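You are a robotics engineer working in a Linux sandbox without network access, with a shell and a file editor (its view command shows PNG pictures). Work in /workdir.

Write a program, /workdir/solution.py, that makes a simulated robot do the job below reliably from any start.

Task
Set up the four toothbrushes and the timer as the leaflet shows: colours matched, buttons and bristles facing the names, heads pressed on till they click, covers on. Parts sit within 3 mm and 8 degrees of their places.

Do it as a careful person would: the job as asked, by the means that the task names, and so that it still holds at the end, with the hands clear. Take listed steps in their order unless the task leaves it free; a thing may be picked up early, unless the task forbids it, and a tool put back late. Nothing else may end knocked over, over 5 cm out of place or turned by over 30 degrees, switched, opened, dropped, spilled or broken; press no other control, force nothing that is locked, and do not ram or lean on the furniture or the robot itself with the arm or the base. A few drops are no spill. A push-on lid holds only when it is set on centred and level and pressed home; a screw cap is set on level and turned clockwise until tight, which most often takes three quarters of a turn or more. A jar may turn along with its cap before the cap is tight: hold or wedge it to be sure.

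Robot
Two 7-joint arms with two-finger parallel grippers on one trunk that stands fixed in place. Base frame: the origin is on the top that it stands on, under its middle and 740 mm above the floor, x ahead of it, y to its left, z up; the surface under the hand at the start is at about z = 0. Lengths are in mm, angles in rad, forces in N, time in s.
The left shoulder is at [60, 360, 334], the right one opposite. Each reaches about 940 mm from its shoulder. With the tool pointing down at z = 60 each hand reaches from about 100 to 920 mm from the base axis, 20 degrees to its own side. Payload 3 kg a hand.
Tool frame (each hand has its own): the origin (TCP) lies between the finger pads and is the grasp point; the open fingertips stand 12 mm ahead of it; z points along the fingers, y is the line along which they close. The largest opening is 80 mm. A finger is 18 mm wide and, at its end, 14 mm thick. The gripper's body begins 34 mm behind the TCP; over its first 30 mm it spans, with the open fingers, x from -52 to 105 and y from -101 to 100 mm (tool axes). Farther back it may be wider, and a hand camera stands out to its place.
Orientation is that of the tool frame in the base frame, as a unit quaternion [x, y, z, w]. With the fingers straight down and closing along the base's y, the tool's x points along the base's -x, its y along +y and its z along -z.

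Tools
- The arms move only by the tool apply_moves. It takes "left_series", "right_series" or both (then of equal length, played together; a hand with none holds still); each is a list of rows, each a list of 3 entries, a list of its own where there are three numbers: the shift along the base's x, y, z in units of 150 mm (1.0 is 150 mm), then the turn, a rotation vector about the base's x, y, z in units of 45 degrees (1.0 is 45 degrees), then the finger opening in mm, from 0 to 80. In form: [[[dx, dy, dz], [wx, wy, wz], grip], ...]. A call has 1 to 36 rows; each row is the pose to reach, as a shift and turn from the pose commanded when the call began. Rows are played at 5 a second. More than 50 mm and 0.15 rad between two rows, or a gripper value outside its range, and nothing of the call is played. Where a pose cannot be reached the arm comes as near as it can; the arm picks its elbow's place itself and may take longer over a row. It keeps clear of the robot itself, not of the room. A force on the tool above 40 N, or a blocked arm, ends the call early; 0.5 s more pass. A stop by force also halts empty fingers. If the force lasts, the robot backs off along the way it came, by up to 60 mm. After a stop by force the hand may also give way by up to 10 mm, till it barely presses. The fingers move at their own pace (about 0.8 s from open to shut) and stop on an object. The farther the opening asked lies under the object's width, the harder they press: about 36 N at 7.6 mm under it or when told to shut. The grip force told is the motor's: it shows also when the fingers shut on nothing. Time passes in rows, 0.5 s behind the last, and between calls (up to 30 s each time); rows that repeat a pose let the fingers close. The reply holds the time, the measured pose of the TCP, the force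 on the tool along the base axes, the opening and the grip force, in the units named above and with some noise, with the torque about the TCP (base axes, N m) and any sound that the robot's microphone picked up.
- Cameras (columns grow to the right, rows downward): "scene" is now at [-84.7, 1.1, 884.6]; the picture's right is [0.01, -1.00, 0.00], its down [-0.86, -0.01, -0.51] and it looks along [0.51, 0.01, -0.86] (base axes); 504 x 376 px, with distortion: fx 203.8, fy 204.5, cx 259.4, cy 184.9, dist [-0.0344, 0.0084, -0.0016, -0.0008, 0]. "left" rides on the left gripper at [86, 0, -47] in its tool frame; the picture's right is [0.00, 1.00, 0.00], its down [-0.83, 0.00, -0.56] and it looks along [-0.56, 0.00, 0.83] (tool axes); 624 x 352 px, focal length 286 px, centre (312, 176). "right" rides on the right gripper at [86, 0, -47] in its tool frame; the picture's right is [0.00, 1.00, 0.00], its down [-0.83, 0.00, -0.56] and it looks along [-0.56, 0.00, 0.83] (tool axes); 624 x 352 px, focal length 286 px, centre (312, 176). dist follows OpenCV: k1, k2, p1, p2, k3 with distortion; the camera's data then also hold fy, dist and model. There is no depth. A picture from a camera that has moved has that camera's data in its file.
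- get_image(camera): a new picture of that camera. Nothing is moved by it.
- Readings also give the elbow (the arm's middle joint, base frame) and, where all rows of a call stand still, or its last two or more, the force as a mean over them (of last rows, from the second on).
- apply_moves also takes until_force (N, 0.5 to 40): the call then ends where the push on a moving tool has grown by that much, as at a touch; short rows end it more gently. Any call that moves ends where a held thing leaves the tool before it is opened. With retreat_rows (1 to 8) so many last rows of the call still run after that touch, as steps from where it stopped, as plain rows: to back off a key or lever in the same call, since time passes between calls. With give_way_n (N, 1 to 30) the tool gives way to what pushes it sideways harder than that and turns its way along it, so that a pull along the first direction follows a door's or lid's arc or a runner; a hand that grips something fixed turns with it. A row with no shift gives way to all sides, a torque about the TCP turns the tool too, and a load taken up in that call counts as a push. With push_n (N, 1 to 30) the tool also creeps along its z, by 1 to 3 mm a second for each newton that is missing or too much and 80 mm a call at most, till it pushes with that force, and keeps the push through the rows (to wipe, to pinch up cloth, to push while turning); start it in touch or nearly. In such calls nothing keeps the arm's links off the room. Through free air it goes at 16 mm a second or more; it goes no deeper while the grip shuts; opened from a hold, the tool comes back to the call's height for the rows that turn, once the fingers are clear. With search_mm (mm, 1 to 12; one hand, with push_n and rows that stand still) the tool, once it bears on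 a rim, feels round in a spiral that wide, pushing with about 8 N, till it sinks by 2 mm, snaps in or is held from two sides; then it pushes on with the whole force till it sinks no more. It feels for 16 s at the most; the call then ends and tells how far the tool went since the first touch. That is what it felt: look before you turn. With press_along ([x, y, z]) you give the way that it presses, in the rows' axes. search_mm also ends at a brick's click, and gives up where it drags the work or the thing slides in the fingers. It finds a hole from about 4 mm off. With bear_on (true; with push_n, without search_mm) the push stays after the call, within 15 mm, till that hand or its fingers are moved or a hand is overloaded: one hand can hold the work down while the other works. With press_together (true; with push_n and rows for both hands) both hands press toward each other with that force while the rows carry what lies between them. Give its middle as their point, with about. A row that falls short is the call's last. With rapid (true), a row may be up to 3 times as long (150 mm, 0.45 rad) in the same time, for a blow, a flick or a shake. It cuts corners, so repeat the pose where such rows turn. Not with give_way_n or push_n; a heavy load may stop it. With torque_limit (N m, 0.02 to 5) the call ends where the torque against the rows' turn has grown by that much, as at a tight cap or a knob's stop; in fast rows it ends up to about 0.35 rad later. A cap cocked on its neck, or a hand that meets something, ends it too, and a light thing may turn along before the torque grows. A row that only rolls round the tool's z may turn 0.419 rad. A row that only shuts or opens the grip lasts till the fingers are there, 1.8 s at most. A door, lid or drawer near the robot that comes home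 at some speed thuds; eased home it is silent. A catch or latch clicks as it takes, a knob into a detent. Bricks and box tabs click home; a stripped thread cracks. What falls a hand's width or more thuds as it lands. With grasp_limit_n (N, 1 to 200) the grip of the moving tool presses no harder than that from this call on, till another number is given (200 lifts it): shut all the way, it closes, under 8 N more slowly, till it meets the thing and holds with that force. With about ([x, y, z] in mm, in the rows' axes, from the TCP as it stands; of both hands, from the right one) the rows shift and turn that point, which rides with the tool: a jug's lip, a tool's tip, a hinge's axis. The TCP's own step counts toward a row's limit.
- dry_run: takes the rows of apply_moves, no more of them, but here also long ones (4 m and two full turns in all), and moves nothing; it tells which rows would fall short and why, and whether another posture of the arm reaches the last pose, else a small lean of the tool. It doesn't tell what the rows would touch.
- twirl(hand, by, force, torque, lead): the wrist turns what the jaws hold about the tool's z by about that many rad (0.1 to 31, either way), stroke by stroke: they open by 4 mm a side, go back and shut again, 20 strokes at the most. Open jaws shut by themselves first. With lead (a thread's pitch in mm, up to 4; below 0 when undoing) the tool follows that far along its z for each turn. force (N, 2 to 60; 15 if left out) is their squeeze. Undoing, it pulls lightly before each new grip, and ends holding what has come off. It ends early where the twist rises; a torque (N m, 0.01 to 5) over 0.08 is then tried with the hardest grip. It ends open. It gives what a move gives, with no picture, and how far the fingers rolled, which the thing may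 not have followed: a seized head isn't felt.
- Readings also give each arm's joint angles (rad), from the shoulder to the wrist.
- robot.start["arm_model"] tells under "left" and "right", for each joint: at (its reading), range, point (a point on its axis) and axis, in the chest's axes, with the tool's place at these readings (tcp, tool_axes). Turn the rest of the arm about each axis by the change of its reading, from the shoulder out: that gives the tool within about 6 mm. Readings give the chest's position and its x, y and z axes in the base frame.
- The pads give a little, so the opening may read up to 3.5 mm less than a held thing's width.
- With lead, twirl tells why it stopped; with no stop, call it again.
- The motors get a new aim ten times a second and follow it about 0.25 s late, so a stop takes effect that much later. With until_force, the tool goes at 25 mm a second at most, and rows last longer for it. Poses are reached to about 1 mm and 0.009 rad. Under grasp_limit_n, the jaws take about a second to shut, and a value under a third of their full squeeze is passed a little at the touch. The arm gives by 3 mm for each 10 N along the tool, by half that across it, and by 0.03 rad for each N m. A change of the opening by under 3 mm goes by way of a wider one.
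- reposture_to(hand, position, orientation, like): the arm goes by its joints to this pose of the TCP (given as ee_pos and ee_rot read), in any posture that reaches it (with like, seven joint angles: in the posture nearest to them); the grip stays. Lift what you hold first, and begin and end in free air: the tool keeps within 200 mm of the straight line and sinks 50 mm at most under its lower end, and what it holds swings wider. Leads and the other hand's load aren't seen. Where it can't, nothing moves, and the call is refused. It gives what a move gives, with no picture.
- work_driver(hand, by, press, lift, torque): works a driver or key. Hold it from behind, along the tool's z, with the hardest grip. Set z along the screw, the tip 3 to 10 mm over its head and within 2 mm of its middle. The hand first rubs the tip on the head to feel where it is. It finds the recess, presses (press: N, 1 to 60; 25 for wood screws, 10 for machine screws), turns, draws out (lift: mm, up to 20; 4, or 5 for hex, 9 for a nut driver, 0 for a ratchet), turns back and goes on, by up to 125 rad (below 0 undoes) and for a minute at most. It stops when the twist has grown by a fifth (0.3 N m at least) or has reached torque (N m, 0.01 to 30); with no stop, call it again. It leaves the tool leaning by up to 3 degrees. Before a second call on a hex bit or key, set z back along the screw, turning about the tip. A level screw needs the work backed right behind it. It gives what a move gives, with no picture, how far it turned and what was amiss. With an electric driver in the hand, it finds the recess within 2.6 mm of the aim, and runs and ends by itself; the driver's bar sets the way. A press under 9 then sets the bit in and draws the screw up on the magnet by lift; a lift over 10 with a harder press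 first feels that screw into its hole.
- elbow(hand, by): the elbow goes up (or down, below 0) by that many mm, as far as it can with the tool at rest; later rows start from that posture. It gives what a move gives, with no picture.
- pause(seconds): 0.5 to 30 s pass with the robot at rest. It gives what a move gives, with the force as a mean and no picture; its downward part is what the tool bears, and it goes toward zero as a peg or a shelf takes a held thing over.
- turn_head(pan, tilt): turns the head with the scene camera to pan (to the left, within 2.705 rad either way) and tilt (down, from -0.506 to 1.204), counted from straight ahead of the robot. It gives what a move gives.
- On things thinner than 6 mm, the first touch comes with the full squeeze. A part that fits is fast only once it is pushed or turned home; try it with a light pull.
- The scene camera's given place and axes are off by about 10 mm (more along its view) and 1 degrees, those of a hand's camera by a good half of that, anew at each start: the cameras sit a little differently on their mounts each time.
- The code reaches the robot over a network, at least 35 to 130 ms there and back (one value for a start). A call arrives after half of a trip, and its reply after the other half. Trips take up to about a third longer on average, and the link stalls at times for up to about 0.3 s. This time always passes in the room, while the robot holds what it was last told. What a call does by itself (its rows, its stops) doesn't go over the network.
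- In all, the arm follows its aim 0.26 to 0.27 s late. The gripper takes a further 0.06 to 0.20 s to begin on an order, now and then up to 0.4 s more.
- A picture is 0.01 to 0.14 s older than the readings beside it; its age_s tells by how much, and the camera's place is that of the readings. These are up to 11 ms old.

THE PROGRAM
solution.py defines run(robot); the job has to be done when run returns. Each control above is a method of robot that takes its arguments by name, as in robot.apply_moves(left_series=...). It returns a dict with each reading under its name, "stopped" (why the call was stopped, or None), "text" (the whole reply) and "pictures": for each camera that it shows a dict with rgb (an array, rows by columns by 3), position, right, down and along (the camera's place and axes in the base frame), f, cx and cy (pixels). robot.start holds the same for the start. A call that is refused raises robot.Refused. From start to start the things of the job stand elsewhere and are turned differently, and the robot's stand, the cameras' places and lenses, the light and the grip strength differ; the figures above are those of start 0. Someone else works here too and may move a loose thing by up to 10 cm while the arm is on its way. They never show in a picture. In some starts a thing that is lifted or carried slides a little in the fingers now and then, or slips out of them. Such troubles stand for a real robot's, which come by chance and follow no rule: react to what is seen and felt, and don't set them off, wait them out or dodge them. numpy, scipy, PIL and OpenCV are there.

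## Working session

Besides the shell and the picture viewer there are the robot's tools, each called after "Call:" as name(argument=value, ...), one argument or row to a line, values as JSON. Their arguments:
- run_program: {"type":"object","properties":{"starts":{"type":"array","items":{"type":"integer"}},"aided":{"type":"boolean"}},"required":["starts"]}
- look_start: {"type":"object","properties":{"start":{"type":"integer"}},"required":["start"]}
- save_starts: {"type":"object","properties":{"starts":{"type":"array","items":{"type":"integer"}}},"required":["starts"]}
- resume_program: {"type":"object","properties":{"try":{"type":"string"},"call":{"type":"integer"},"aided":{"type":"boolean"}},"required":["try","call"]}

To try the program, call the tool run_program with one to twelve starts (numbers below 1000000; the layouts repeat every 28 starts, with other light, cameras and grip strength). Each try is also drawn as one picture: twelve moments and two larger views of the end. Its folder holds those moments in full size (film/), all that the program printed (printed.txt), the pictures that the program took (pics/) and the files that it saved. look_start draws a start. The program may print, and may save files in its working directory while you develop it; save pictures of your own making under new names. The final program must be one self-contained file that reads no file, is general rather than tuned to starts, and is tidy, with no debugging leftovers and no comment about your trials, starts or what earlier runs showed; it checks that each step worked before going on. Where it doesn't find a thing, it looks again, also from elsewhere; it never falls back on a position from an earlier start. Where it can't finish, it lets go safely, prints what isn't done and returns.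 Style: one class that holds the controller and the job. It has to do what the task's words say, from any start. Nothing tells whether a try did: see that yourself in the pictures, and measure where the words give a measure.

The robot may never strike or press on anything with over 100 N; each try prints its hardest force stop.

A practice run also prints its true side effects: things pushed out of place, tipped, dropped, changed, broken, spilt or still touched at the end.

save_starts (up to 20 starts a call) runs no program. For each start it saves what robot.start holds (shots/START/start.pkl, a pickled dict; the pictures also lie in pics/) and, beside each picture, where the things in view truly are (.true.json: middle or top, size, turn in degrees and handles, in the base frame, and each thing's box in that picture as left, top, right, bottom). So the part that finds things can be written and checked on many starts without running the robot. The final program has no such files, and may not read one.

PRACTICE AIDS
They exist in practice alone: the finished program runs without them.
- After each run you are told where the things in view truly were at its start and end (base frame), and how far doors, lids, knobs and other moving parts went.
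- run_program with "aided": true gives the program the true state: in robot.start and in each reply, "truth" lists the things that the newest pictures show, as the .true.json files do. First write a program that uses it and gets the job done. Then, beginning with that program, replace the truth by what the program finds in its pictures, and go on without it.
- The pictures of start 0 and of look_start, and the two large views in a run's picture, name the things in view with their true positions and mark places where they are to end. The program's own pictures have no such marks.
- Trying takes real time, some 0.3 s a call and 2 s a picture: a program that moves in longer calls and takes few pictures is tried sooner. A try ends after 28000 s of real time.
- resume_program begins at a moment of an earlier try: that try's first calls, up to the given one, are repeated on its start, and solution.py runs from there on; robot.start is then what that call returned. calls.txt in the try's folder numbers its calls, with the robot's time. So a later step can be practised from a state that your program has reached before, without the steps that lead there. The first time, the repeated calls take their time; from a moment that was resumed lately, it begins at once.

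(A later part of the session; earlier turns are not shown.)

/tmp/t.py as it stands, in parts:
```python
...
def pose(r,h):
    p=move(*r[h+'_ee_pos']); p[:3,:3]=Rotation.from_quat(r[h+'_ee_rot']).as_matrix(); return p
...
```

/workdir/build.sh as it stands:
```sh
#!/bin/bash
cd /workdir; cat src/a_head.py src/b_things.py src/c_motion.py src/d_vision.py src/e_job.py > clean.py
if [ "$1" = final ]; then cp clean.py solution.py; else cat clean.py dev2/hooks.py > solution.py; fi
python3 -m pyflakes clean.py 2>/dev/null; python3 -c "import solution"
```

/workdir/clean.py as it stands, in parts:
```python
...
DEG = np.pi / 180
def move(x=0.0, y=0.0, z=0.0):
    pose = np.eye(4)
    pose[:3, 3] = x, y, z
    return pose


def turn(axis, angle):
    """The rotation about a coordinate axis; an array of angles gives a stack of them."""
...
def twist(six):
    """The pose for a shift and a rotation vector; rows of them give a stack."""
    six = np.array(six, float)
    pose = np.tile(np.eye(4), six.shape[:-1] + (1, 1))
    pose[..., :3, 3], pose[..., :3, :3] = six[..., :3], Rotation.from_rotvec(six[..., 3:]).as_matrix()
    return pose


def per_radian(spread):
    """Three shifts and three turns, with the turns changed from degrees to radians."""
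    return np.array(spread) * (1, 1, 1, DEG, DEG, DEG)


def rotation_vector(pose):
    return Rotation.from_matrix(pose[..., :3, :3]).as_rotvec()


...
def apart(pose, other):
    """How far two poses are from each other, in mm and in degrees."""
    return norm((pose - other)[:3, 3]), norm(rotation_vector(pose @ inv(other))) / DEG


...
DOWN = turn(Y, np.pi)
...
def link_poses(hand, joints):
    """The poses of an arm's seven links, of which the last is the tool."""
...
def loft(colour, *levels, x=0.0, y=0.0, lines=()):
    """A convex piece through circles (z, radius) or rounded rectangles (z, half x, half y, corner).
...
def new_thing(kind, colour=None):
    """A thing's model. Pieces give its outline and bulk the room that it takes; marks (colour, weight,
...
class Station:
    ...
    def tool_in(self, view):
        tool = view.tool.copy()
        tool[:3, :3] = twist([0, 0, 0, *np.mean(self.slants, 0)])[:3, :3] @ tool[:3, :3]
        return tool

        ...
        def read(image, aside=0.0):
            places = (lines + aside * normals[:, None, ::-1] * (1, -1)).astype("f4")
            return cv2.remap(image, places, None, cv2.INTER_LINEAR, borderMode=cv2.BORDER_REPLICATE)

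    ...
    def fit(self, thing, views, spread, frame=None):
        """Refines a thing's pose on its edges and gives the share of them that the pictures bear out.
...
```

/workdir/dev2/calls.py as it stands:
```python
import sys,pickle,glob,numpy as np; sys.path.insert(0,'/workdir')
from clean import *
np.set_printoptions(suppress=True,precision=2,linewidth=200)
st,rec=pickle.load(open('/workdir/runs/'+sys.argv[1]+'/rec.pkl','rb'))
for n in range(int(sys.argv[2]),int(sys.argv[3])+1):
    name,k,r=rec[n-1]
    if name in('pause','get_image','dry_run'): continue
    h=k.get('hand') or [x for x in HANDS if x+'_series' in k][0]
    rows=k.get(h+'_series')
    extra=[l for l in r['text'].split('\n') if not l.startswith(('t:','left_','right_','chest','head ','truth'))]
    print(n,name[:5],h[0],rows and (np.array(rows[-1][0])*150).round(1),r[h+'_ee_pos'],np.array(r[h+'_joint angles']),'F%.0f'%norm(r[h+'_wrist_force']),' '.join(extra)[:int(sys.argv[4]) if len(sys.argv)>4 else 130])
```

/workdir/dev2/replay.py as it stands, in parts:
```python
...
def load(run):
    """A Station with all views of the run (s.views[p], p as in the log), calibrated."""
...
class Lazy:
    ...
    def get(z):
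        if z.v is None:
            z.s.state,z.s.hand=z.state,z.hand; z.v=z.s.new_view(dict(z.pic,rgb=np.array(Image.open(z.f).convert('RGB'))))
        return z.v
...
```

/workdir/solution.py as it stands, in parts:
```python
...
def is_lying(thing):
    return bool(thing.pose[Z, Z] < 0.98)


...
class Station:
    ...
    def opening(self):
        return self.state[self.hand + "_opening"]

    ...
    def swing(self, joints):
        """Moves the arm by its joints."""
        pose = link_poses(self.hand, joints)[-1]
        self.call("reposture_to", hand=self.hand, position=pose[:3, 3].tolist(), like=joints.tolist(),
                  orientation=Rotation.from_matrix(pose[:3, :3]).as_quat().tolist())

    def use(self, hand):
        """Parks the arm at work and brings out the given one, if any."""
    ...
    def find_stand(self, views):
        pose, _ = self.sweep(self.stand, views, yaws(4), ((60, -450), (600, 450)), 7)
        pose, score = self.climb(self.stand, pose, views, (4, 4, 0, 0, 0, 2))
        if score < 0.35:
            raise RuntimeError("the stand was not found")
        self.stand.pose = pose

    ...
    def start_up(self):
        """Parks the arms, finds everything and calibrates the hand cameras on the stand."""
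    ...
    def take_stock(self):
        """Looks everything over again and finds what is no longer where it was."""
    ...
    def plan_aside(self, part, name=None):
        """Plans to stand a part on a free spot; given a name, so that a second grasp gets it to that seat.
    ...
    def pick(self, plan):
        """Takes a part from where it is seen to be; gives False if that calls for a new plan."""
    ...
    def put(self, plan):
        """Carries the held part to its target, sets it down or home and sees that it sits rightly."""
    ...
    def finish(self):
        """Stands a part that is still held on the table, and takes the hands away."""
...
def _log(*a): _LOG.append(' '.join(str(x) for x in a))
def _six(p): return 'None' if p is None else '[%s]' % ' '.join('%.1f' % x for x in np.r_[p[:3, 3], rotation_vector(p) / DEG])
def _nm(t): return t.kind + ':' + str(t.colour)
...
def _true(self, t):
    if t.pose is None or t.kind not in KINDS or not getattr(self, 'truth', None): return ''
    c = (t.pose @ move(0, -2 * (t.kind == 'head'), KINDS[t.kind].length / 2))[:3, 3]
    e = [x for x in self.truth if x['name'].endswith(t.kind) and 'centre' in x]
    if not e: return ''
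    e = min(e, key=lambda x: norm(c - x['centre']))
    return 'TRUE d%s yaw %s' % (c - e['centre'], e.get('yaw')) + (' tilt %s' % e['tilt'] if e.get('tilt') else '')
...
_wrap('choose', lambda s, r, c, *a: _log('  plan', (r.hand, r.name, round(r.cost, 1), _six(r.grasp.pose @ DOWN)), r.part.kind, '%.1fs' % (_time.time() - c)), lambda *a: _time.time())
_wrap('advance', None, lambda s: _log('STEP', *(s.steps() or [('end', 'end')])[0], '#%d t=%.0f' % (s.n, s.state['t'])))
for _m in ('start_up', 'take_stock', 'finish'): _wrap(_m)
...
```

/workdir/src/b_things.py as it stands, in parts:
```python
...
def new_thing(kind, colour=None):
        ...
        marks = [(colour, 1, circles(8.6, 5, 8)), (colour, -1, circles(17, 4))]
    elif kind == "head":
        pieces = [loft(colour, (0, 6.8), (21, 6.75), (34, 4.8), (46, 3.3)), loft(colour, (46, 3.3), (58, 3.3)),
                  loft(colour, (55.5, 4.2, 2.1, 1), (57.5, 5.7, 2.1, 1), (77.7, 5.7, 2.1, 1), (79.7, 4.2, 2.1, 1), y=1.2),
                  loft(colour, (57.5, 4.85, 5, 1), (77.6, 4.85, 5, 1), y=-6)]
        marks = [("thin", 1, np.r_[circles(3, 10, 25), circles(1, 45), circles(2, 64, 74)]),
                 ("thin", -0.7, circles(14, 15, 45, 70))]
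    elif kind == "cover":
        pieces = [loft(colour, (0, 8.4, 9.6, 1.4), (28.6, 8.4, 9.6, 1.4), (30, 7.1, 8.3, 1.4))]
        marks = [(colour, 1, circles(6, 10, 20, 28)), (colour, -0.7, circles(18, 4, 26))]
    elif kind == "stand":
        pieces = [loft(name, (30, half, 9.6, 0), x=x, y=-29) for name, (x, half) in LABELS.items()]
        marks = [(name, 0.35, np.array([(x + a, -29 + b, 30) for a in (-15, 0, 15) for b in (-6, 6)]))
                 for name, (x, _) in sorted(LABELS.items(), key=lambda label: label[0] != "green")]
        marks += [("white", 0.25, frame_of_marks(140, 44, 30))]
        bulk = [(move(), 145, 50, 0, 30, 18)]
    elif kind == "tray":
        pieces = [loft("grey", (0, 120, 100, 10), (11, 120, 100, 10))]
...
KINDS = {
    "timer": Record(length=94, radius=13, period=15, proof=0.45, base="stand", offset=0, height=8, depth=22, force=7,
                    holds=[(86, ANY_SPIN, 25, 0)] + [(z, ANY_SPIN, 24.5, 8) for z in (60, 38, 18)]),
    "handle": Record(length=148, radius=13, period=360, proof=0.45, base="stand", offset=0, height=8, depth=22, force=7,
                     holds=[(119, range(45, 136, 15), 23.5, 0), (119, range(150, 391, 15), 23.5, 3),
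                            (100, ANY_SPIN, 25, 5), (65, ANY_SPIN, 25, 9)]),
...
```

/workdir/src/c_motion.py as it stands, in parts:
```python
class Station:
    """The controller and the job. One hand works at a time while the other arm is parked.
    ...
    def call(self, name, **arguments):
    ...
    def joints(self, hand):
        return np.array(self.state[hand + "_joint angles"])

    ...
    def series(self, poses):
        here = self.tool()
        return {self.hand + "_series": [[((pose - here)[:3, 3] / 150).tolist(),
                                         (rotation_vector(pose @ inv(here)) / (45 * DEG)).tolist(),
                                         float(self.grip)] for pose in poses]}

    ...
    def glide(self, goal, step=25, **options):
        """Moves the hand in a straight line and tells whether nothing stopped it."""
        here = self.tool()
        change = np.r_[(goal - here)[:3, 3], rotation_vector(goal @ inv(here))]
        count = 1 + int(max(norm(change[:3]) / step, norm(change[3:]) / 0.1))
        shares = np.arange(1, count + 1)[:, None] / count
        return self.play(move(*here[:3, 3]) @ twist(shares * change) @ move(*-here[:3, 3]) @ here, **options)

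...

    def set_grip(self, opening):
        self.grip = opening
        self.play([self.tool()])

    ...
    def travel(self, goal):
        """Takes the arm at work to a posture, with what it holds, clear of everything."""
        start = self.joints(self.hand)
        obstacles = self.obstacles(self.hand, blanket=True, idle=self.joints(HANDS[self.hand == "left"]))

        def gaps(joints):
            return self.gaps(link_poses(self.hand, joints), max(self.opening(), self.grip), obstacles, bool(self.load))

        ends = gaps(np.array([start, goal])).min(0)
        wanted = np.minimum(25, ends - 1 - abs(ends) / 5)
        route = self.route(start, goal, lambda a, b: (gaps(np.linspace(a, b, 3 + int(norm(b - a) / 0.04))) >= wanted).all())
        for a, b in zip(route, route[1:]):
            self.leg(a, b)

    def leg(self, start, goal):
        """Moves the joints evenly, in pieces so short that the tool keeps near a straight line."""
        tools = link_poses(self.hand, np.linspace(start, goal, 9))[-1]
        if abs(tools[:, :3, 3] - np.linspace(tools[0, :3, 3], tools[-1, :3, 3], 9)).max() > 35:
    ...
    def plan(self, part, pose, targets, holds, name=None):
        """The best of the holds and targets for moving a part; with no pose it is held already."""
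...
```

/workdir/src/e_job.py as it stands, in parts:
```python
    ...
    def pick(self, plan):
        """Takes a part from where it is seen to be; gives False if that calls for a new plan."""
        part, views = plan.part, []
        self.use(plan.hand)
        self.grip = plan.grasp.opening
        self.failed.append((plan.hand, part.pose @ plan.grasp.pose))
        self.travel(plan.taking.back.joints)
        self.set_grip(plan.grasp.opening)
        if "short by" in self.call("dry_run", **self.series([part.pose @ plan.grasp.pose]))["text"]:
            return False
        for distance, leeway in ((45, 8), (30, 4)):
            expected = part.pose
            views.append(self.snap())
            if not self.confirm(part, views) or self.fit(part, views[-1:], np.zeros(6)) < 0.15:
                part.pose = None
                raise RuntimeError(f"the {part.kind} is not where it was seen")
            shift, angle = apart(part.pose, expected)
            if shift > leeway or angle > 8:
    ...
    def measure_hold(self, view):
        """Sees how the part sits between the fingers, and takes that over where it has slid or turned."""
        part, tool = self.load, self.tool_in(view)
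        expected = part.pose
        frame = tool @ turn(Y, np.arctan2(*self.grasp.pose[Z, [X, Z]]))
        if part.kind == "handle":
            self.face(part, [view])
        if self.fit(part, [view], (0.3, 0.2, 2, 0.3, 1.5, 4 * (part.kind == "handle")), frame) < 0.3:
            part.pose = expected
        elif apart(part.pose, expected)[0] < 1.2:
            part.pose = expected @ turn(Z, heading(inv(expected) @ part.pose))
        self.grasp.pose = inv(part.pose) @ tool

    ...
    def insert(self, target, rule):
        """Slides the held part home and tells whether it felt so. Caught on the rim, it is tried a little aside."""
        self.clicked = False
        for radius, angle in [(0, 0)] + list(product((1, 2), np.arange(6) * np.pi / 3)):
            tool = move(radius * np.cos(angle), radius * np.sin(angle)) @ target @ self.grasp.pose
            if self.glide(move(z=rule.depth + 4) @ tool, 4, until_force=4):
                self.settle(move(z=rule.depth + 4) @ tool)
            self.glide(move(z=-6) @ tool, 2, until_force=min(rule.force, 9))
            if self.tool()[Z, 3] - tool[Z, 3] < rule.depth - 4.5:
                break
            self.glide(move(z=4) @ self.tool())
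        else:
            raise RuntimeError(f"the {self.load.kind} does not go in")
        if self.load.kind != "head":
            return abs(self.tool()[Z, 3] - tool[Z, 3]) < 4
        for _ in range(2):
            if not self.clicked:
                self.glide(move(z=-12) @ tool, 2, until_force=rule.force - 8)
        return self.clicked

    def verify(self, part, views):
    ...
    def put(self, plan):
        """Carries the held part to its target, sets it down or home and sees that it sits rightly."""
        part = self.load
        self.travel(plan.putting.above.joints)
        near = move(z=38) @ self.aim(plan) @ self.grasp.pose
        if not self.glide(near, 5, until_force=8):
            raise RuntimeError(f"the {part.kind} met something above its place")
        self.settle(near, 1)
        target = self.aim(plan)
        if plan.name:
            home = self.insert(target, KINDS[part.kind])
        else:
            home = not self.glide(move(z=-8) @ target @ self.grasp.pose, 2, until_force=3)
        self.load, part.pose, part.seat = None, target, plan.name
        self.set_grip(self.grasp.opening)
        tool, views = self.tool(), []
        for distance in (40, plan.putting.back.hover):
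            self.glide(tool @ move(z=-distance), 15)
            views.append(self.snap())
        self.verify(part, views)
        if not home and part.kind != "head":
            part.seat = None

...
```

View /tmp/a.png

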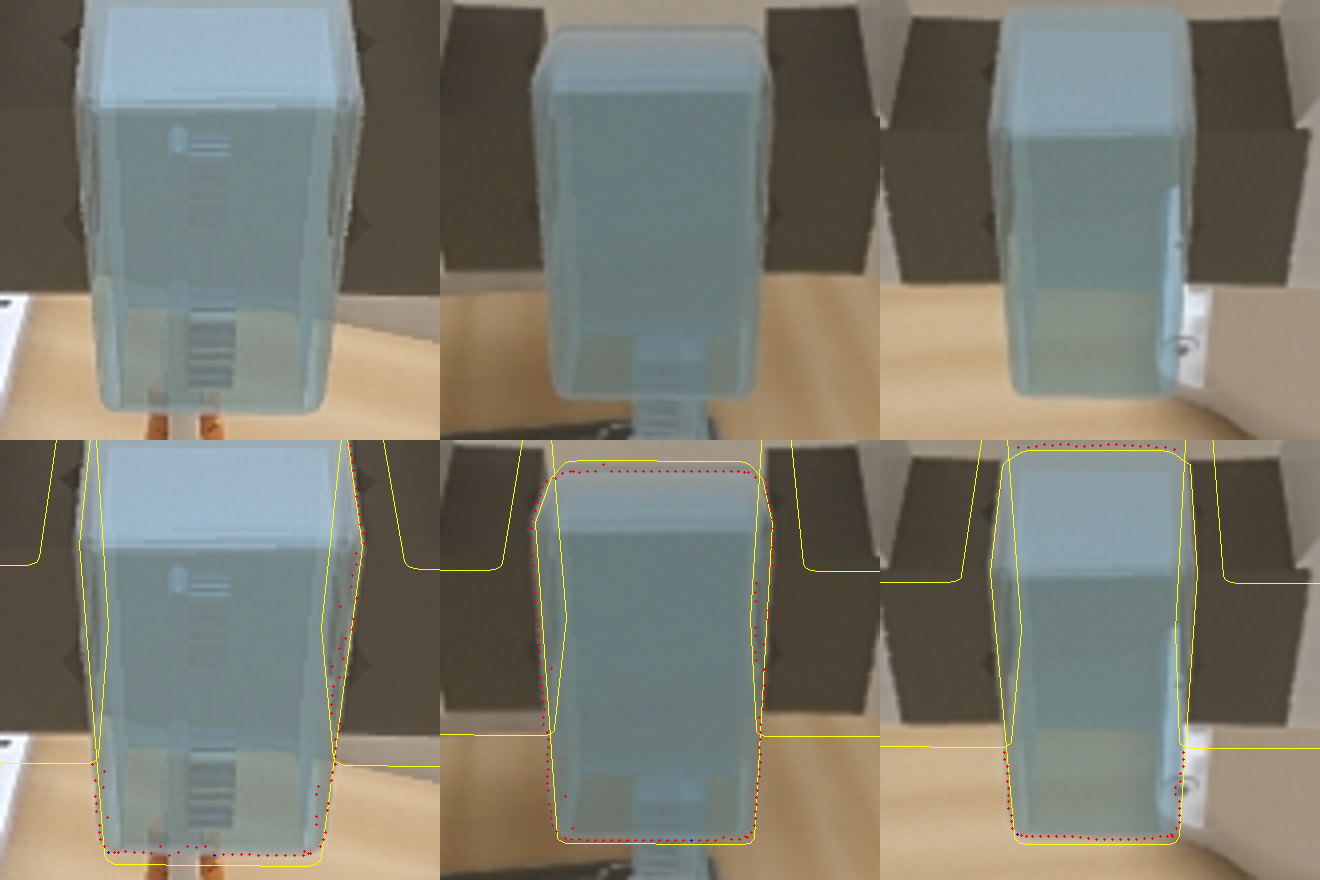

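```bash
cd /workdir; cat > dev2/cov.py <<'E'
from replay import *
f='/tmp/covers.pkl'
if not os.path.exists(f):
    D=[]
    for run in sorted(glob.glob('/workdir/runs/02[13]_*')):
        s=load(run); kind=None
        for l in s.log:
            if l.startswith('  plan'): kind=l.split()[-2]; g=np.array(l.split("'[")[1].split(']')[0].split(),float); k=0
            if ' hold sup' in l and kind=='cover' and k==0:
                k=1; p=int(l.split()[1][1:]); v=s.views[p].get(); s.views[p].v=None
                D.append((os.path.basename(run),p,g,v.hand,v.image.astype('u1'),v.tone.astype('f2'),v.opening,v.focal,v.centre,s.tool_in(v),s.mounts[v.hand]))
    pickle.dump(D,open(f,'wb'))
D=pickle.load(open(f,'rb')); print(len(D))
s=Station(Record(start={})); s.slants=[np.zeros(3)]
def test(name,levels,spread=(0.3,0.2,2,0.3,1.5,0),show=False):
    R=[]
    for run,p,g,hand,im,tone,op,foc,cen,tool,mount in D:
        v=Record(hand=hand,image=im.astype('f4'),tone=tone.astype('f4'),likeness={},tool=tool,opening=op,focal=foc,centre=cen); s.mounts={hand:mount}
        c=new_thing('cover','aqua'); c.pieces=[loft('aqua',*levels)] if levels else c.pieces; s.things=[c]
        G=twist(per_radian(g))@inv(DOWN); c.pose=e=tool@inv(G); fr=tool@turn(Y,np.arctan2(*G[Z,[X,Z]]))
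        sup=s.fit(c,[v],spread,fr); d=inv(fr)[:3,:3]@(c.pose-e)[:3,3]
        R.append((op>18,sup,*d,(inv(fr)[:3,:3]@rotation_vector(c.pose@inv(e)))[1]/DEG))
        if show and norm(d)>1.2: print('   ',run,p,g,np.array(R[-1]))
    R=np.array(R); ok=abs(R[:,4])<2
    for w in (1,0):
        r=R[(R[:,0]==w)&ok]; print(name,'wide' if w else 'narr',len(r),'mean',r[:,1:].mean(0),'sd',r[:,2:].std(0),'>1.2:',(norm(r[:,2:5],axis=1)>1.2).sum())
def rb(a,b,r,h=30,z0=0,c=None): k=r*(1-.5**.5); c=c or r; return [(z0,a-r,b-r,.3),(z0+k,a-k,b-k,c-k),(z0+r,a,b,c),(h-r,a,b,c),(h-k,a-k,b-k,c-k),(h,a-r,b-r,.3)]
if __name__=='__main__':
    test('now',None)
    test('r1.4',rb(8.4,9.6,1.4)); test('r2',rb(8.4,9.6,2)); test('r2 8.2',rb(8.2,9.6,2)); test('r2.5',rb(8.4,9.8,2.5)); test('r1.4 8.1',rb(8.1,9.6,1.4))
E
cd dev2; time python3 cov.py
```

```text
108
now wide 70 mean [ 0.56  0.3  -0.04  0.43 -0.7 ] sd [1.03 0.16 0.83 1.91] >1.2: 39
now narr 32 mean [ 0.62  0.26 -0.04  0.15 -0.44] sd [0.42 0.11 0.69 0.86] >1.2: 7
r1.4 wide 73 mean [ 0.61 -0.05 -0.04 -0.06  0.19] sd [0.6  0.12 0.68 1.15] >1.2: 12
r1.4 narr 31 mean [ 0.63  0.02 -0.02 -0.2  -0.02] sd [0.36 0.11 0.75 0.7 ] >1.2: 7
r2 wide 73 mean [ 0.6  -0.61 -0.02  0.05  1.11] sd [0.57 0.12 0.64 0.99] >1.2: 16
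r2 narr 32 mean [ 0.63 -0.36 -0.02 -0.24  0.69] sd [0.43 0.11 0.78 0.84] >1.2: 8
r2 8.2 wide 71 mean [ 0.59 -0.82 -0.03  0.04  1.45] sd [0.54 0.12 0.65 0.93] >1.2: 25
r2 8.2 narr 32 mean [ 0.59 -0.73 -0.02 -0.05  1.31] sd [0.44 0.11 0.77 0.8 ] >1.2: 12
r2.5 wide 71 mean [ 0.61 -0.68 -0.03  0.01  1.18] sd [0.54 0.12 0.72 0.88] >1.2: 24
r2.5 narr 31 mean [ 0.6  -0.43 -0.03 -0.16  0.79] sd [0.44 0.11 0.73 0.83] >1.2: 10
r1.4 8.1 wide 72 mean [ 0.61 -0.36 -0.04 -0.05  0.71] sd [0.59 0.12 0.61 1.04] >1.2: 9
r1.4 8.1 narr 32 mean [ 0.59 -0.49 -0.01  0.05  0.85] sd [0.42 0.1  0.76 0.78] >1.2: 7
real	0m54.931s
user	1m25.946s
sys	0m2.539s
```

```bash
cd /workdir/dev2; cat > /tmp/c.py <<'E'
import sys; sys.path.insert(0,'/workdir/dev2')
from cov import *
test('r1.4',rb(8.4,9.6,1.4),show=True)
test('r1.4 t.7',rb(8.4,9.6,1.4),(0.3,0.2,2,0.3,.7,0),show=True)
test('r1.6 8.5',rb(8.5,9.6,1.6),(0.3,0.2,2,0.3,1.5,0))
test('r1.4 h29.5',rb(8.4,9.6,1.4,29.6),(0.3,0.2,2,0.3,1.5,0))
test('r1.4 h30.5',rb(8.4,9.6,1.4,30.4),(0.3,0.2,2,0.3,1.5,0))
test('r1.4 9.3',rb(8.3,9.4,1.4),(0.3,0.2,2,0.3,1.5,0))
E
python3 /tmp/c.py
```

```text
108
    021_start119 124 [ 0.  0. 24.  0. -0.  0.] [ 1.    0.59 -0.79 -0.13 -1.83  1.42]
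    021_start119 131 [  0.    0.   24.  -11.8  11.8  89.4] [ 0.    0.64 -0.35 -0.23 -2.07  0.64]
    021_start30 170 [ -0.   -5.   24.   35.2  35.2 -84.9] [ 0.    0.59  0.96  0.02 -5.98 -3.02]
    021_start42 120 [ 0.  0. 24.  0. -0.  0.] [ 1.    0.73 -0.57  0.1   1.23  1.07]
    021_start42 127 [  0.    0.   24.  -23.5   0.  178.5] [ 1.    0.69 -0.14  0.22 -1.23  0.24]
    021_start42 134 [ 9.  0. 31.  0. 45.  0.] [ 1.    0.62 -0.23 -0.01 -1.3  -0.18]
    021_start57 177 [ 0.  0. 24.  0. 45.  0.] [ 1.    0.54 -0.15  0.06 -1.78  0.17]
    021_start60 131 [  0.    0.   24.  -11.8  11.8  89.4] [ 0.    0.61 -0.49 -0.06 -1.5   0.91]
    021_start60 138 [  0.    0.   24.  -35.2  35.2  84.9] [ 0.    0.39  0.65  0.02  1.05 -1.24]
    023_start1014 168 [  0.   0.  24.  -0.  -0. -90.] [ 0.    0.6   0.12  0.1   1.45 -0.21]
    023_start1019 124 [  0.   0.  24.   0.  -0. 180.] [ 1.    0.6   0.87 -0.09 -1.31 -1.74]
    023_start1021 128 [ 0.  0. 24.  0. -0.  0.] [ 1.    0.73  0.66  0.16 -7.24 -1.55]
    023_start1021 163 [  0.    0.   24.  -11.8  11.8  89.4] [ 0.    0.78 -0.28  0.09 -1.27  0.59]
    023_start1021 177 [  0.    0.   24.  -23.5  23.5  87.8] [ 0.    0.49  1.37  0.04 -3.62 -3.07]
    023_start1023 117 [  0.   0.  24.   0.  -0. 180.] [ 1.    0.63  0.   -0.01 -1.25 -0.06]
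    023_start1023 124 [ 0.  0. 31.  0. -0.  0.] [ 1.    0.56  1.5   0.11 -0.04 -2.44]
    023_start1023 131 [ 0.  0. 24.  0. 30.  0.] [ 1.    0.49  0.59  0.04  1.66 -1.1 ]
    023_start1023 138 [  0.    0.   24.   35.2  35.2 -84.9] [ 0.    0.33 -0.78  0.04 -1.25  1.48]
    023_start1025 131 [ 0.  0. 24.  0. -0.  0.] [ 1.    0.51  1.56 -0.07 -0.35 -3.14]
    023_start1025 138 [ 0.  0. 24.  0. -0.  0.] [ 1.    0.54  1.24  0.09  0.17 -2.46]
    023_start1031 22 [  0.   0.  24.  -0.  -0. -90.] [ 0.    0.82 -0.12 -0.01 -1.42  0.18]
    023_start1033 117 [ 0.  0. 24.  0. -0. 90.] [ 0.    0.67  0.3   0.14 -1.18 -0.58]
    023_start1034 117 [ 0.  0. 24.  0. 15.  0.] [ 1.    0.57 -0.34 -0.14  1.55  0.66]
    023_start1034 138 [  0.    0.   24.   23.5  -0.  178.5] [ 1.    0.55 -1.47  0.03  0.08  2.4 ]
r1.4 wide 73 mean [ 0.61 -0.04 -0.04 -0.07  0.18] sd [0.59 0.12 0.69 1.14] >1.2: 13
r1.4 narr 31 mean [ 0.63  0.03 -0.02 -0.2  -0.03] sd [0.36 0.11 0.74 0.69] >1.2: 7
    021_start119 124 [ 0.  0. 24.  0. -0.  0.] [ 1.    0.59 -0.5  -0.09 -1.9   0.5 ]
    021_start119 131 [  0.    0.   24.  -11.8  11.8  89.4] [ 0.    0.65 -0.21 -0.22 -2.24  0.21]
    021_start30 170 [ -0.   -5.   24.   35.2  35.2 -84.9] [ 0.    0.58 -0.01 -0.02 -6.23 -0.71]
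    021_start42 127 [  0.    0.   24.  -23.5   0.  178.5] [ 1.    0.69 -0.08  0.22 -1.3   0.07]
    021_start57 177 [ 0.  0. 24.  0. 45.  0.] [ 1.    0.54 -0.18  0.05 -1.67  0.15]
    021_start60 131 [  0.    0.   24.  -11.8  11.8  89.4] [ 0.    0.6  -0.23 -0.09 -1.77  0.24]
    021_start60 138 [  0.    0.   24.  -35.2  35.2  84.9] [ 0.    0.38  0.4  -0.    1.92 -0.43]
    023_start1014 168 [  0.   0.  24.  -0.  -0. -90.] [ 0.    0.6   0.08  0.11  1.46 -0.07]
    023_start1019 124 [  0.   0.  24.   0.  -0. 180.] [ 1.    0.61  0.62 -0.07 -1.31 -0.69]
    023_start1021 128 [ 0.  0. 24.  0. -0.  0.] [ 1.    0.71  0.44  0.21 -7.23 -0.69]
    023_start1021 163 [  0.    0.   24.  -11.8  11.8  89.4] [ 0.    0.78 -0.25  0.11 -1.24  0.34]
    023_start1023 117 [  0.   0.  24.   0.  -0. 180.] [ 1.    0.63 -0.01 -0.01 -1.25 -0.01]
    023_start1023 131 [ 0.  0. 24.  0. 30.  0.] [ 1.    0.49  0.28  0.03  2.28 -0.29]
    023_start1023 138 [  0.    0.   24.   35.2  35.2 -84.9] [ 0.    0.34 -0.6   0.01 -1.89  0.66]
    023_start1023 145 [  0.1  -0.   24.3  34.8  35.2 -84.8] [ 0.    0.36 -0.32  0.06 -1.35  0.36]
    023_start1023 152 [  0.1  -0.   24.3  34.8  35.2 -84.8] [ 0.    0.39 -0.32  0.04 -1.22  0.35]
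    023_start1031 22 [  0.   0.  24.  -0.  -0. -90.] [ 0.    0.82 -0.07 -0.01 -1.44  0.05]
    023_start1034 117 [ 0.  0. 24.  0. 15.  0.] [ 1.    0.56 -0.08 -0.1   1.27  0.09]
    023_start1034 131 [ 0.  0. 24.  0. 30.  0.] [ 1.    0.56 -0.18 -0.24 -1.34  0.19]
r1.4 t.7 wide 72 mean [ 0.6   0.05 -0.04 -0.16 -0.01] sd [0.33 0.12 0.62 0.37] >1.2: 7
r1.4 t.7 narr 32 mean [ 0.63 -0.01 -0.02 -0.2   0.03] sd [0.24 0.11 0.87 0.28] >1.2: 8
r1.6 8.5 wide 72 mean [ 0.61 -0.13 -0.04 -0.02  0.33] sd [0.6  0.12 0.67 1.15] >1.2: 12
r1.6 8.5 narr 32 mean [ 0.62  0.13 -0.02 -0.35 -0.21] sd [0.5  0.1  0.72 0.93] >1.2: 7
r1.4 h29.5 wide 73 mean [ 0.62 -0.31 -0.03  0.21  0.58] sd [0.56 0.12 0.68 0.96] >1.2: 15
r1.4 h29.5 narr 32 mean [ 0.62 -0.03 -0.02 -0.11  0.06] sd [0.42 0.11 0.76 0.84] >1.2: 7
r1.4 h30.5 wide 71 mean [ 0.58  0.19 -0.04 -0.2  -0.23] sd [0.79 0.13 0.77 1.55] >1.2: 24
r1.4 h30.5 narr 32 mean [ 0.63  0.11 -0.02 -0.32 -0.17] sd [0.37 0.11 0.72 0.72] >1.2: 8
r1.4 9.3 wide 73 mean [ 0.57 -0.14 -0.02 -0.05  0.32] sd [0.54 0.24 0.68 1.04] >1.2: 11
r1.4 9.3 narr 32 mean [ 0.62 -0.35 -0.02 -0.18  0.63] sd [0.36 0.1  0.72 0.74] >1.2: 5
```

```bash
cd /workdir; grep -c refused runs/02[013]*/log.txt | grep -v ":0" | sed 's/runs.//; s/.log.txt//' | tr '\n' ' '; grep -h refused runs/02[013]*/log.txt | cut -c1-140 | sort | uniq -c | sort -rn | head -30; cat > /tmp/t.py <<'E'
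import sys,glob; sys.path.insert(0,'/workdir'); from clean import *
np.set_printoptions(suppress=True,precision=2,linewidth=170)
import pickle
E=[]
for run in sorted(glob.glob('/workdir/runs/02[013]_*')):
    st,rec=pickle.load(open(run+'/rec.pkl','rb'))
    for m,(name,k,r) in enumerate(rec,1):
        if name=='reposture_to':
            like=np.array(k['like']); h=k['hand']; j=np.array(r[h+'_joint angles'])
            E.append((norm((link_poses(h,like)[3]-link_poses(h,j)[3])[:3,3]),run[-12:],m,like,j))
e=np.array([x[0] for x in E]); print(len(e),np.percentile(e,[50,90,99,99.9,100]))
for x in sorted(E,key=lambda x:-x[0])[:6]: print('%.0f'%x[0],*x[1:])
E
python3 /tmp/t.py
```

```text
020_start1:3 020_start19:1 020_start3:2 023_start1023:2       1   refused ('reposture_to',) it found no way there; nothing moved [-0.78, -0.43, 1.16, 2.66, 0.44, 1.78, 0.3]
      1   refused ('reposture_to',) it found no way there; nothing moved [-0.4, -1.34, 0.75, 2.8, 0.89, 2.09, 0.33]
      1   refused ('reposture_to',) it found no way there; nothing moved [-0.38, -1.24, 0.7, 2.86, 0.92, 2.21, 0.37]
      1   refused ('reposture_to',) it found no way there; nothing moved [-0.32, -0.32, 0.65, 2.99, -2.69, -0.45, 0.29]
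      1   refused ('reposture_to',) it found no way there; nothing moved [-0.32, -0.32, 0.65, 2.99, -2.69, -0.45, -1.27]
      1   refused ('reposture_to',) it found no way there; nothing moved [-0.32, -0.31, 0.65, 2.99, -2.7, -0.45, -1.27]
      1   refused ('reposture_to',) it found no way there; nothing moved [-0.11, 0.17, 0.55, 2.87, 2.61, -0.42, 0.05]
      1   refused ('reposture_to',) it found no way there; nothing moved [-0.06, 0.17, 0.5, 2.86, 2.62, -0.41, -3.11]
4823 [  1.63   4.68   9.85  15.15 137.64]
138 s/020_start1 1132 [ 0.12 -1.45 -0.14  2.67 -0.57  1.52 -3.  ] [-0.3  -1.42 -0.01  2.7  -0.28  1.36 -3.31]
18 23_start1023 1314 [-0.54 -0.97  0.36  2.88  0.05  1.41 -2.42] [-0.48 -0.96  0.3   2.88  0.    1.41 -2.38]
17 23_start1025 260 [ 1.87 -0.83 -0.64  2.9  -0.6   1.28 -0.22] [ 1.81 -0.8  -0.58  2.91 -0.56  1.25 -0.25]
17 23_start1023 673 [-0.98  0.3   1.39  2.46 -0.46  1.27  1.66] [-0.93  0.25  1.35  2.46 -0.41  1.25  1.62]
15 23_start1019 920 [ 1.3  -0.99  0.12  2.85 -0.09  1.31  1.73] [ 1.24 -1.    0.17  2.85 -0.05  1.31  1.7 ]
15 23_start1023 2093 [-0.13 -0.86  0.02  2.53 -0.    1.38 -2.95] [-0.07 -0.86 -0.03  2.53 -0.04  1.38 -2.91]
```

```bash
cd /workdir; python3 - <<'E'
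p='src/b_things.py'; s=open(p).read()
s=s.replace('''        pieces = [loft(colour, (0, 8.4, 9.6, 1.4), (28.6, 8.4, 9.6, 1.4), (30, 7.1, 8.3, 1.4))]
''','''        pieces = [loft(colour, *[(z, 8.4 - inset, 9.6 - inset, 1.4 - inset) for z, inset in
                                 ((0, 1.3), (0.4, 0.4), (1.4, 0), (28.6, 0), (29.6, 0.4), (30, 1.3))])]
''')
open(p,'w').write(s)
p='src/c_motion.py'; s=open(p).read()
s=s.replace('''            self.leg(a, b)

''','''            self.leg(a, b)
        if apart(*link_poses(self.hand, [goal, self.joints(self.hand)])[3])[0] > 60:
            raise RuntimeError("the elbow did not get to its place")

''')
s=s.replace('''    def set_grip(self, opening):''','''    def can_get_to(self, goal):
        return "short by" not in self.call("dry_run", **self.series([goal]))["text"]

    def set_grip(self, opening):''')
open(p,'w').write(s)
p='src/e_job.py'; s=open(p).read()
s=s.replace('''        if "short by" in self.call("dry_run", **self.series([part.pose @ plan.grasp.pose]))["text"]:
''','''        if not self.can_get_to(part.pose @ plan.grasp.pose):
''')
s=s.replace('''        if self.fit(part, [view], (0.3, 0.2, 2, 0.3, 1.5, 4 * (part.kind == "handle")), frame) < 0.3:
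''','''        spread = 0.3, 0.2, 2, 0.3, min(1.5, KINDS[part.kind].length / 40), 4 * (part.kind == "handle")
        if self.fit(part, [view], spread, frame) < 0.3:
''')
s=s.replace('''        for _ in range(2):
            if not self.clicked:
                self.glide(move(z=-12) @ tool, 2, until_force=rule.force - 8)
        return self.clicked
''','''        for _ in range(3):
            self.glide(move(z=-12) @ tool, 2, until_force=rule.force - 8)
            if self.clicked:
                return True
        raise RuntimeError("the head did not click")
''').replace("for _ in range(3):\n            self.glide(move(z=-12)","for _ in range(2):\n            self.glide(move(z=-12)")
s=s.replace('''        if not home and part.kind != "head":
''','''        if not home:
''')
s=s.replace('''        self.travel(plan.putting.above.joints)
''','''        self.travel(plan.putting.above.joints)
        if not self.can_get_to(move(z=-3) @ plan.target @ self.grasp.pose):
            self.failed.append((self.hand, plan.target @ self.grasp.pose))
            raise RuntimeError(f"the arm cannot bring the {part.kind} to its place")
''')
open(p,'w').write(s)
E
./build.sh; python3 dev2/calls.py 023_start1025 560 610 100 | grep -B3 -A1 -i "click\|snap" | cut -c1-230 | head -20
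```

```text
576 apply r [ 0.9 -0.7  0.2] [185.9, 71.4, 230.1] [ 1.15 -0.2   0.18  2.63 -0.34  0.57 -1.95] F1 right joints allow a turn about the tool's z of: [4.712, -1.745]
577 apply r [-0.2  0.4  0.1] [186.0, 72.5, 230.0] [ 1.15 -0.19  0.18  2.62 -0.33  0.57 -1.96] F1 right joints allow a turn about the tool's z of: [4.712, -1.745]
578 apply r [ -0.3  -0.7 -31.8] [185.3, 72.0, 208.6] [ 1.13 -0.14  0.19  2.64 -0.37  0.51 -1.92] F1 right joints allow a turn about the tool's z of: [4.712, -1.745] stopped in row 14 (right hand): the
579 apply r [  0.4  -0.2 -16.4] [186.2, 72.0, 203.9] [ 1.12 -0.13  0.19  2.64 -0.39  0.5  -1.91] F1 right joints allow a turn about the tool's z of: [4.712, -1.745] heard: snap stopped in row 8 (right
580 apply r [0. 0. 0.] [185.7, 71.7, 203.9] [ 1.12 -0.13  0.19  2.64 -0.39  0.5  -1.91] F0 right joints allow a turn about the tool's z of: [4.712, -1.745]
```

```bash
cd /workdir; cat > dev2/litter.py <<'E'

# ---- litter test: drop parts, find them, stand them up
def _litter(self):
    rng = np.random.default_rng(int(abs(self.robot.start['pictures']['scene']['position'][1] * 1000)))
    self.start_up(); self.steps = lambda: [('timer', 'purple')]
    for kind in _KINDS:
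        _log('STEP', kind, 'x', '#%d t=%.0f' % (self.n, self.state['t']))
        try:
            parts = [p for p in self.parts if p.kind == kind and p.pose is not None and not is_lying(p) and not getattr(p, 'used', 0)]
            rng.shuffle(parts); plan = None
            for part in parts:
                plan = self.plan_aside(part)
                if plan: break
            if not plan or not self.pick(plan): continue
            part.used = 1
            self.travel(plan.putting.above.joints); self.glide(move(z=rng.uniform(20, 80)) @ self.tool())
            _log('DROP', _nm(part), 'way', self.tool()[:3, 3])
            for g in (self.opening() + 8, 0): self.robot.apply_moves(**{self.hand + '_series': [[[0, 0, 0], [0, 0, 0], g]] * 3})
            self.load = part.pose = None; self.troubles = 1; self.call('pause', seconds=1)
        except RuntimeError as e: _log('!! setup', e); self.take_stock(); continue
        look = True
        for k in range(5):
            try:
                if look: self.take_stock()
                look = False
                _log('  TRUTH', [(x['name'][-6:], x['centre'], x.get('yaw'), x.get('tilt')) for x in getattr(self, 'truth', []) if x.get('tilt') and 'leaflet' not in x['name']], 'belief', _six(part.pose))
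                if part.pose is None: raise RuntimeError('not found')
                if not is_lying(part) and not self.load: _log('  insert True upright', _true(self, part)); break
                plan = self.plan_aside(part)
                if not plan: _log('!! x cannot be reached'); break
                _log('  plan', (plan.hand, None, round(plan.cost, 1), _six(plan.grasp.pose @ DOWN)), kind, '0s')
                if self.load or self.pick(plan): self.put(plan)
            except RuntimeError as e: _log('!! advance', e); look = True
        if self.load: self.finish(); self.use('left')
    self.finish()
Station.run = _litter
_KINDS = ['cover', 'head', 'handle', 'cover', 'head', 'handle', 'cover']
E
./build.sh; cat dev2/litter.py >> solution.py; python3 -c "import solution"
```

```text
(no output)
```

Call:
run_program(
  starts=[2018,2021,2024,2027],
  aided=true,
)

```text
start 2018: the program ran to its end; ended at 1305 s after 833 calls; force stops 0; side effects: none; picture: runs/024_start2018/film.png
truly, at the start (base frame, mm): stone toothbrush stand middle [221.0, -44.0, 15.0], turned 164.0 degrees; blue toothbrush handle middle [406.0, 214.0, 78.0], turned -95.0 degrees; bristle cover middle [258.0, -250.0, 15.0], turned 62.0 degrees; pink toothbrush handle middle [415.0, 326.0, 78.0], turned -95.0 degrees; green toothbrush handle middle [401.0, 159.0, 78.0], turned -95.0 degrees; bristle cover middle [427.0, -140.0, 15.0], turned 45.0 degrees; orange toothbrush handle middle [410.0, 270.0, 78.0], turned -95.0 degrees; bristle cover middle [410.0, -428.0, 19.0], turned 70.0 degrees; sand timer middle [492.0, -515.0, 47.0], turned 118.0 degrees; brush head middle [355.0, -301.0, 44.0], turned -90.0 degrees; brush head middle [355.0, -357.0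, 44.0], turned -90.0 degrees; brush head middle [355.0, -413.0, 44.0], turned -90.0 degrees; brush head middle [355.0, -469.0, 44.0], turned -90.0 degrees; toothbrush leaflet middle [614.0, -28.0, 133.0], turned -88.0 degrees; handle tray middle [363.0, 246.0, 10.0], turned -95.0 degrees; face cream jar lid middle [685.0, 415.0, 42.0], turned -100.0 degrees
truly, at the end (base frame, mm): stone toothbrush stand middle [221.0, -44.0, 15.0], turned 164.0 degrees; blue toothbrush handle middle [320.0, 61.0, 74.0], turned -90.0 degrees; blue marker ring middle [321.0, 278.0, 14.0], turned -95.0 degrees; bristle cover middle [89.0, -175.0, 10.0], turned 110.0 degrees; pink toothbrush handle middle [415.0, 326.0, 78.0], turned -95.0 degrees; pink marker ring middle [311.0, 166.0, 14.0], turned -95.0 degrees; bristle cover middle [310.0, -226.0, 10.0], turned 69.0 degrees; green toothbrush handle middle [401.0, 159.0, 78.0], turned -95.0 degrees; green marker ring middle [326.0, 334.0, 14.0], turned -95.0 degrees; bristle cover middle [427.0, -140.0, 15.0], turned 45.0 degrees; orange toothbrush handle middle [264.0, 88.0, 74.0], turned 143.0 degrees; orange marker ring middle [316.0, 222.0, 14.0], turned -95.0 degrees; bristle cover middle [321.0, -205.0, 15.0], turned 135.0 degrees; sand timer middle [492.0, -515.0, 47.0], turned 118.0 degrees; brush head middle [355.0, -301.0, 44.0], turned -90.0 degrees; brush head middle [531.0, 269.0, 7.0], turned -90.0 degrees
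truly, parts that move: baby oil bottle flip lid turns from 0 (shut) to 150 (open) degrees: -0 at the start, -0 to -0 on the way, -0 at the end
real 1146

start 2021: the program ran to its end; ended at 915 s after 516 calls; force stops 0; side effects: none; picture: runs/024_start2021/film.png
truly, at the start (base frame, mm): stone toothbrush stand middle [232.0, 42.0, 15.0], turned 44.0 degrees; blue toothbrush handle middle [348.0, 323.0, 78.0], turned -88.0 degrees; bristle cover middle [364.0, -445.0, 15.0], turned -128.0 degrees; pink toothbrush handle middle [345.0, 435.0, 78.0], turned -88.0 degrees; bristle cover middle [109.0, -137.0, 15.0], turned -172.0 degrees; green toothbrush handle middle [349.0, 267.0, 78.0], turned -88.0 degrees; bristle cover middle [266.0, -359.0, 19.0], turned -144.0 degrees; orange toothbrush handle middle [346.0, 379.0, 78.0], turned -88.0 degrees; bristle cover middle [181.0, -137.0, 15.0], turned -83.0 degrees; brush head middle [308.0, -200.0, 44.0], turned -90.0 degrees; brush head middle [309.0, -256.0, 44.0], turned -90.0 degrees; brush head middle [309.0, -312.0, 44.0], turned -90.0 degrees; brush head middle [309.0, -368.0, 44.0], turned -90.0 degrees; baby oil bottle flip lid middle [625.0, 595.0, 147.0], turned to -0.0 degrees (shut 0.0, open 150.0); cotton bud box middle [635.0, -415.0, 20.0], turned -96.0 degrees; face cream jar lid middle [635.0, 515.0, 42.0], turned -100.0 degrees
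truly, at the end (base frame, mm): stone toothbrush stand middle [232.0, 42.0, 15.0], turned 44.0 degrees; blue toothbrush handle middle [348.0, 323.0, 78.0], turned -88.0 degrees; blue marker ring middle [256.0, 376.0, 14.0], turned -88.0 degrees; bristle cover middle [355.0, -128.0, 15.0], turned -83.0 degrees; pink toothbrush handle middle [345.0, 435.0, 78.0], turned -88.0 degrees; pink marker ring middle [259.0, 265.0, 14.0], turned -88.0 degrees; bristle cover middle [281.0, -93.0, 15.0], turned -171.0 degrees; green toothbrush handle middle [381.0, 1.0, 74.0], turned 60.0 degrees; bristle cover middle [266.0, -359.0, 19.0], turned -144.0 degrees; orange toothbrush handle middle [471.0, 298.0, 74.0], turned -149.0 degrees; orange marker ring middle [258.0, 320.0, 14.0], turned -88.0 degrees; bristle cover middle [420.0, 37.0, 10.0], turned -177.0 degrees; sand timer middle [171.0, -388.0, 47.0], turned -131.0 degrees; brush head middle [348.0, -114.0, 7.0], turned -137.0 degrees; brush head middle [309.0, -256.0, 44.0], turned -90.0 degrees; brush head middle [309.0, -312.0, 44.0], turned -90.0 degrees
truly, parts that move: baby oil bottle flip lid turns from 0 (shut) to 150 (open) degrees: -0 at the start, -0 to -0 on the way, -0 at the end
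real 804

start 2024: the program ran to its end; ended at 2055 s after 1240 calls; force stops 0; side effects: none; picture: runs/024_start2024/film.png
truly, at the start (base frame, mm): stone toothbrush stand middle [221.0, -2.0, 15.0], turned -128.0 degrees; blue toothbrush handle middle [400.0, 307.0, 78.0], turned -90.0 degrees; blue marker ring middle [310.0, 363.0, 14.0], turned -90.0 degrees; bristle cover middle [430.0, -67.0, 15.0], turned -174.0 degrees; pink toothbrush handle middle [400.0, 419.0, 78.0], turned -90.0 degrees; bristle cover middle [503.0, -227.0, 15.0], turned 108.0 degrees; green toothbrush handle middle [400.0, 251.0, 78.0], turned -90.0 degrees; green marker ring middle [310.0, 419.0, 14.0], turned -90.0 degrees; bristle cover middle [394.0, -450.0, 15.0], turned -123.0 degrees; orange toothbrush handle middle [400.0, 363.0, 78.0], turned -90.0 degrees; bristle cover middle [502.0, -302.0, 15.0], turned 109.0 degrees; sand timer middle [225.0, -250.0, 47.0], turned -89.0 degrees; brush head middle [355.0, -201.0, 44.0], turned -90.0 degrees; brush head middle [355.0, -257.0, 44.0], turned -90.0 degrees; brush head middle [355.0, -313.0, 44.0], turned -90.0 degrees; brush head middle [355.0, -369.0, 44.0], turned -90.0 degrees
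truly, at the end (base frame, mm): stone toothbrush stand middle [221.0, -2.0, 15.0], turned -128.0 degrees; blue toothbrush handle middle [532.0, -479.0, 13.0], turned 0.0 degrees; blue marker ring middle [310.0, 363.0, 14.0], turned -90.0 degrees; bristle cover middle [409.0, 59.0, 15.0], turned 180.0 degrees; pink toothbrush handle middle [400.0, 419.0, 78.0], turned -90.0 degrees; pink marker ring middle [310.0, 251.0, 14.0], turned -90.0 degrees; bristle cover middle [345.0, -100.0, 15.0], turned 129.0 degrees; green toothbrush handle middle [407.0, 147.0, 13.0], turned 151.0 degrees; green marker ring middle [310.0, 419.0, 14.0], turned -90.0 degrees; bristle cover middle [394.0, -450.0, 15.0], turned -123.0 degrees; orange toothbrush handle middle [400.0, 363.0, 78.0], turned -90.0 degrees; orange marker ring middle [310.0, 307.0, 14.0], turned -90.0 degrees; bristle cover middle [381.0, -30.0, 15.0], turned 150.0 degrees; sand timer middle [225.0, -250.0, 47.0], turned -89.0 degrees; brush head middle [355.0, -201.0, 44.0], turned -90.0 degrees; brush head middle [355.0, -257.0, 44.0], turned -90.0 degrees
real 1888

start 2027: the program ran to its end; ended at 2077 s after 1092 calls; force stops 2, the hardest at 60 N; side effects: none; picture: runs/024_start2027/film.png
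truly, at the start (base frame, mm): stone toothbrush stand middle [255.0, 134.0, 15.0], turned 180.0 degrees; blue toothbrush handle middle [412.0, 307.0, 78.0], turned -87.0 degrees; bristle cover middle [215.0, -72.0, 15.0], turned -130.0 degrees; pink toothbrush handle middle [406.0, 419.0, 78.0], turned -87.0 degrees; bristle cover middle [217.0, -347.0, 15.0], turned -25.0 degrees; green toothbrush handle middle [415.0, 251.0, 78.0], turned -87.0 degrees; bristle cover middle [401.0, -256.0, 19.0], turned -46.0 degrees; orange toothbrush handle middle [409.0, 363.0, 78.0], turned -87.0 degrees; bristle cover middle [223.0, -207.0, 15.0], turned -40.0 degrees; sand timer middle [274.0, -184.0, 51.0], turned 114.0 degrees; brush head middle [355.0, -201.0, 44.0], turned -90.0 degrees; brush head middle [355.0, -257.0, 44.0], turned -90.0 degrees; brush head middle [355.0, -313.0, 44.0], turned -90.0 degrees; brush head middle [355.0, -369.0, 44.0], turned -90.0 degrees; toothbrush leaflet middle [612.0, -20.0, 133.0], turned -96.0 degrees; baby oil bottle flip lid middle [675.0, 595.0, 147.0], turned to -0.0 degrees (shut 0.0, open 150.0)
truly, at the end (base frame, mm): stone toothbrush stand middle [314.0, 77.0, 15.0], turned 179.0 degrees; blue toothbrush handle middle [483.0, 181.0, 13.0], turned 171.0 degrees; blue marker ring middle [319.0, 358.0, 14.0], turned -87.0 degrees; bristle cover middle [288.0, -60.0, 15.0], turned -150.0 degrees; pink toothbrush handle middle [406.0, 419.0, 78.0], turned -87.0 degrees; pink marker ring middle [325.0, 246.0, 14.0], turned -87.0 degrees; bristle cover middle [258.0, -122.0, 15.0], turned 90.0 degrees; green toothbrush handle middle [415.0, 251.0, 78.0], turned -87.0 degrees; green marker ring middle [316.0, 414.0,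 14.0], turned -87.0 degrees; bristle cover middle [401.0, -256.0, 19.0], turned -46.0 degrees; orange toothbrush handle middle [422.0, -91.0, 13.0], turned 64.0 degrees; orange marker ring middle [322.0, 302.0, 14.0], turned -87.0 degrees; bristle cover middle [223.0, -207.0, 15.0], turned -40.0 degrees; sand timer middle [274.0, -184.0, 51.0], turned 114.0 degrees; brush head middle [298.0, -86.0, 7.0], turned -141.0 degrees; brush head middle [355.0, -257.0, 44.0], turned -90.0 degrees
truly, parts that move: baby oil bottle flip lid turns from 0 (shut) to 150 (open) degrees: -0 at the start, -0 to -0 on the way, -0 at the end
real 1919
```

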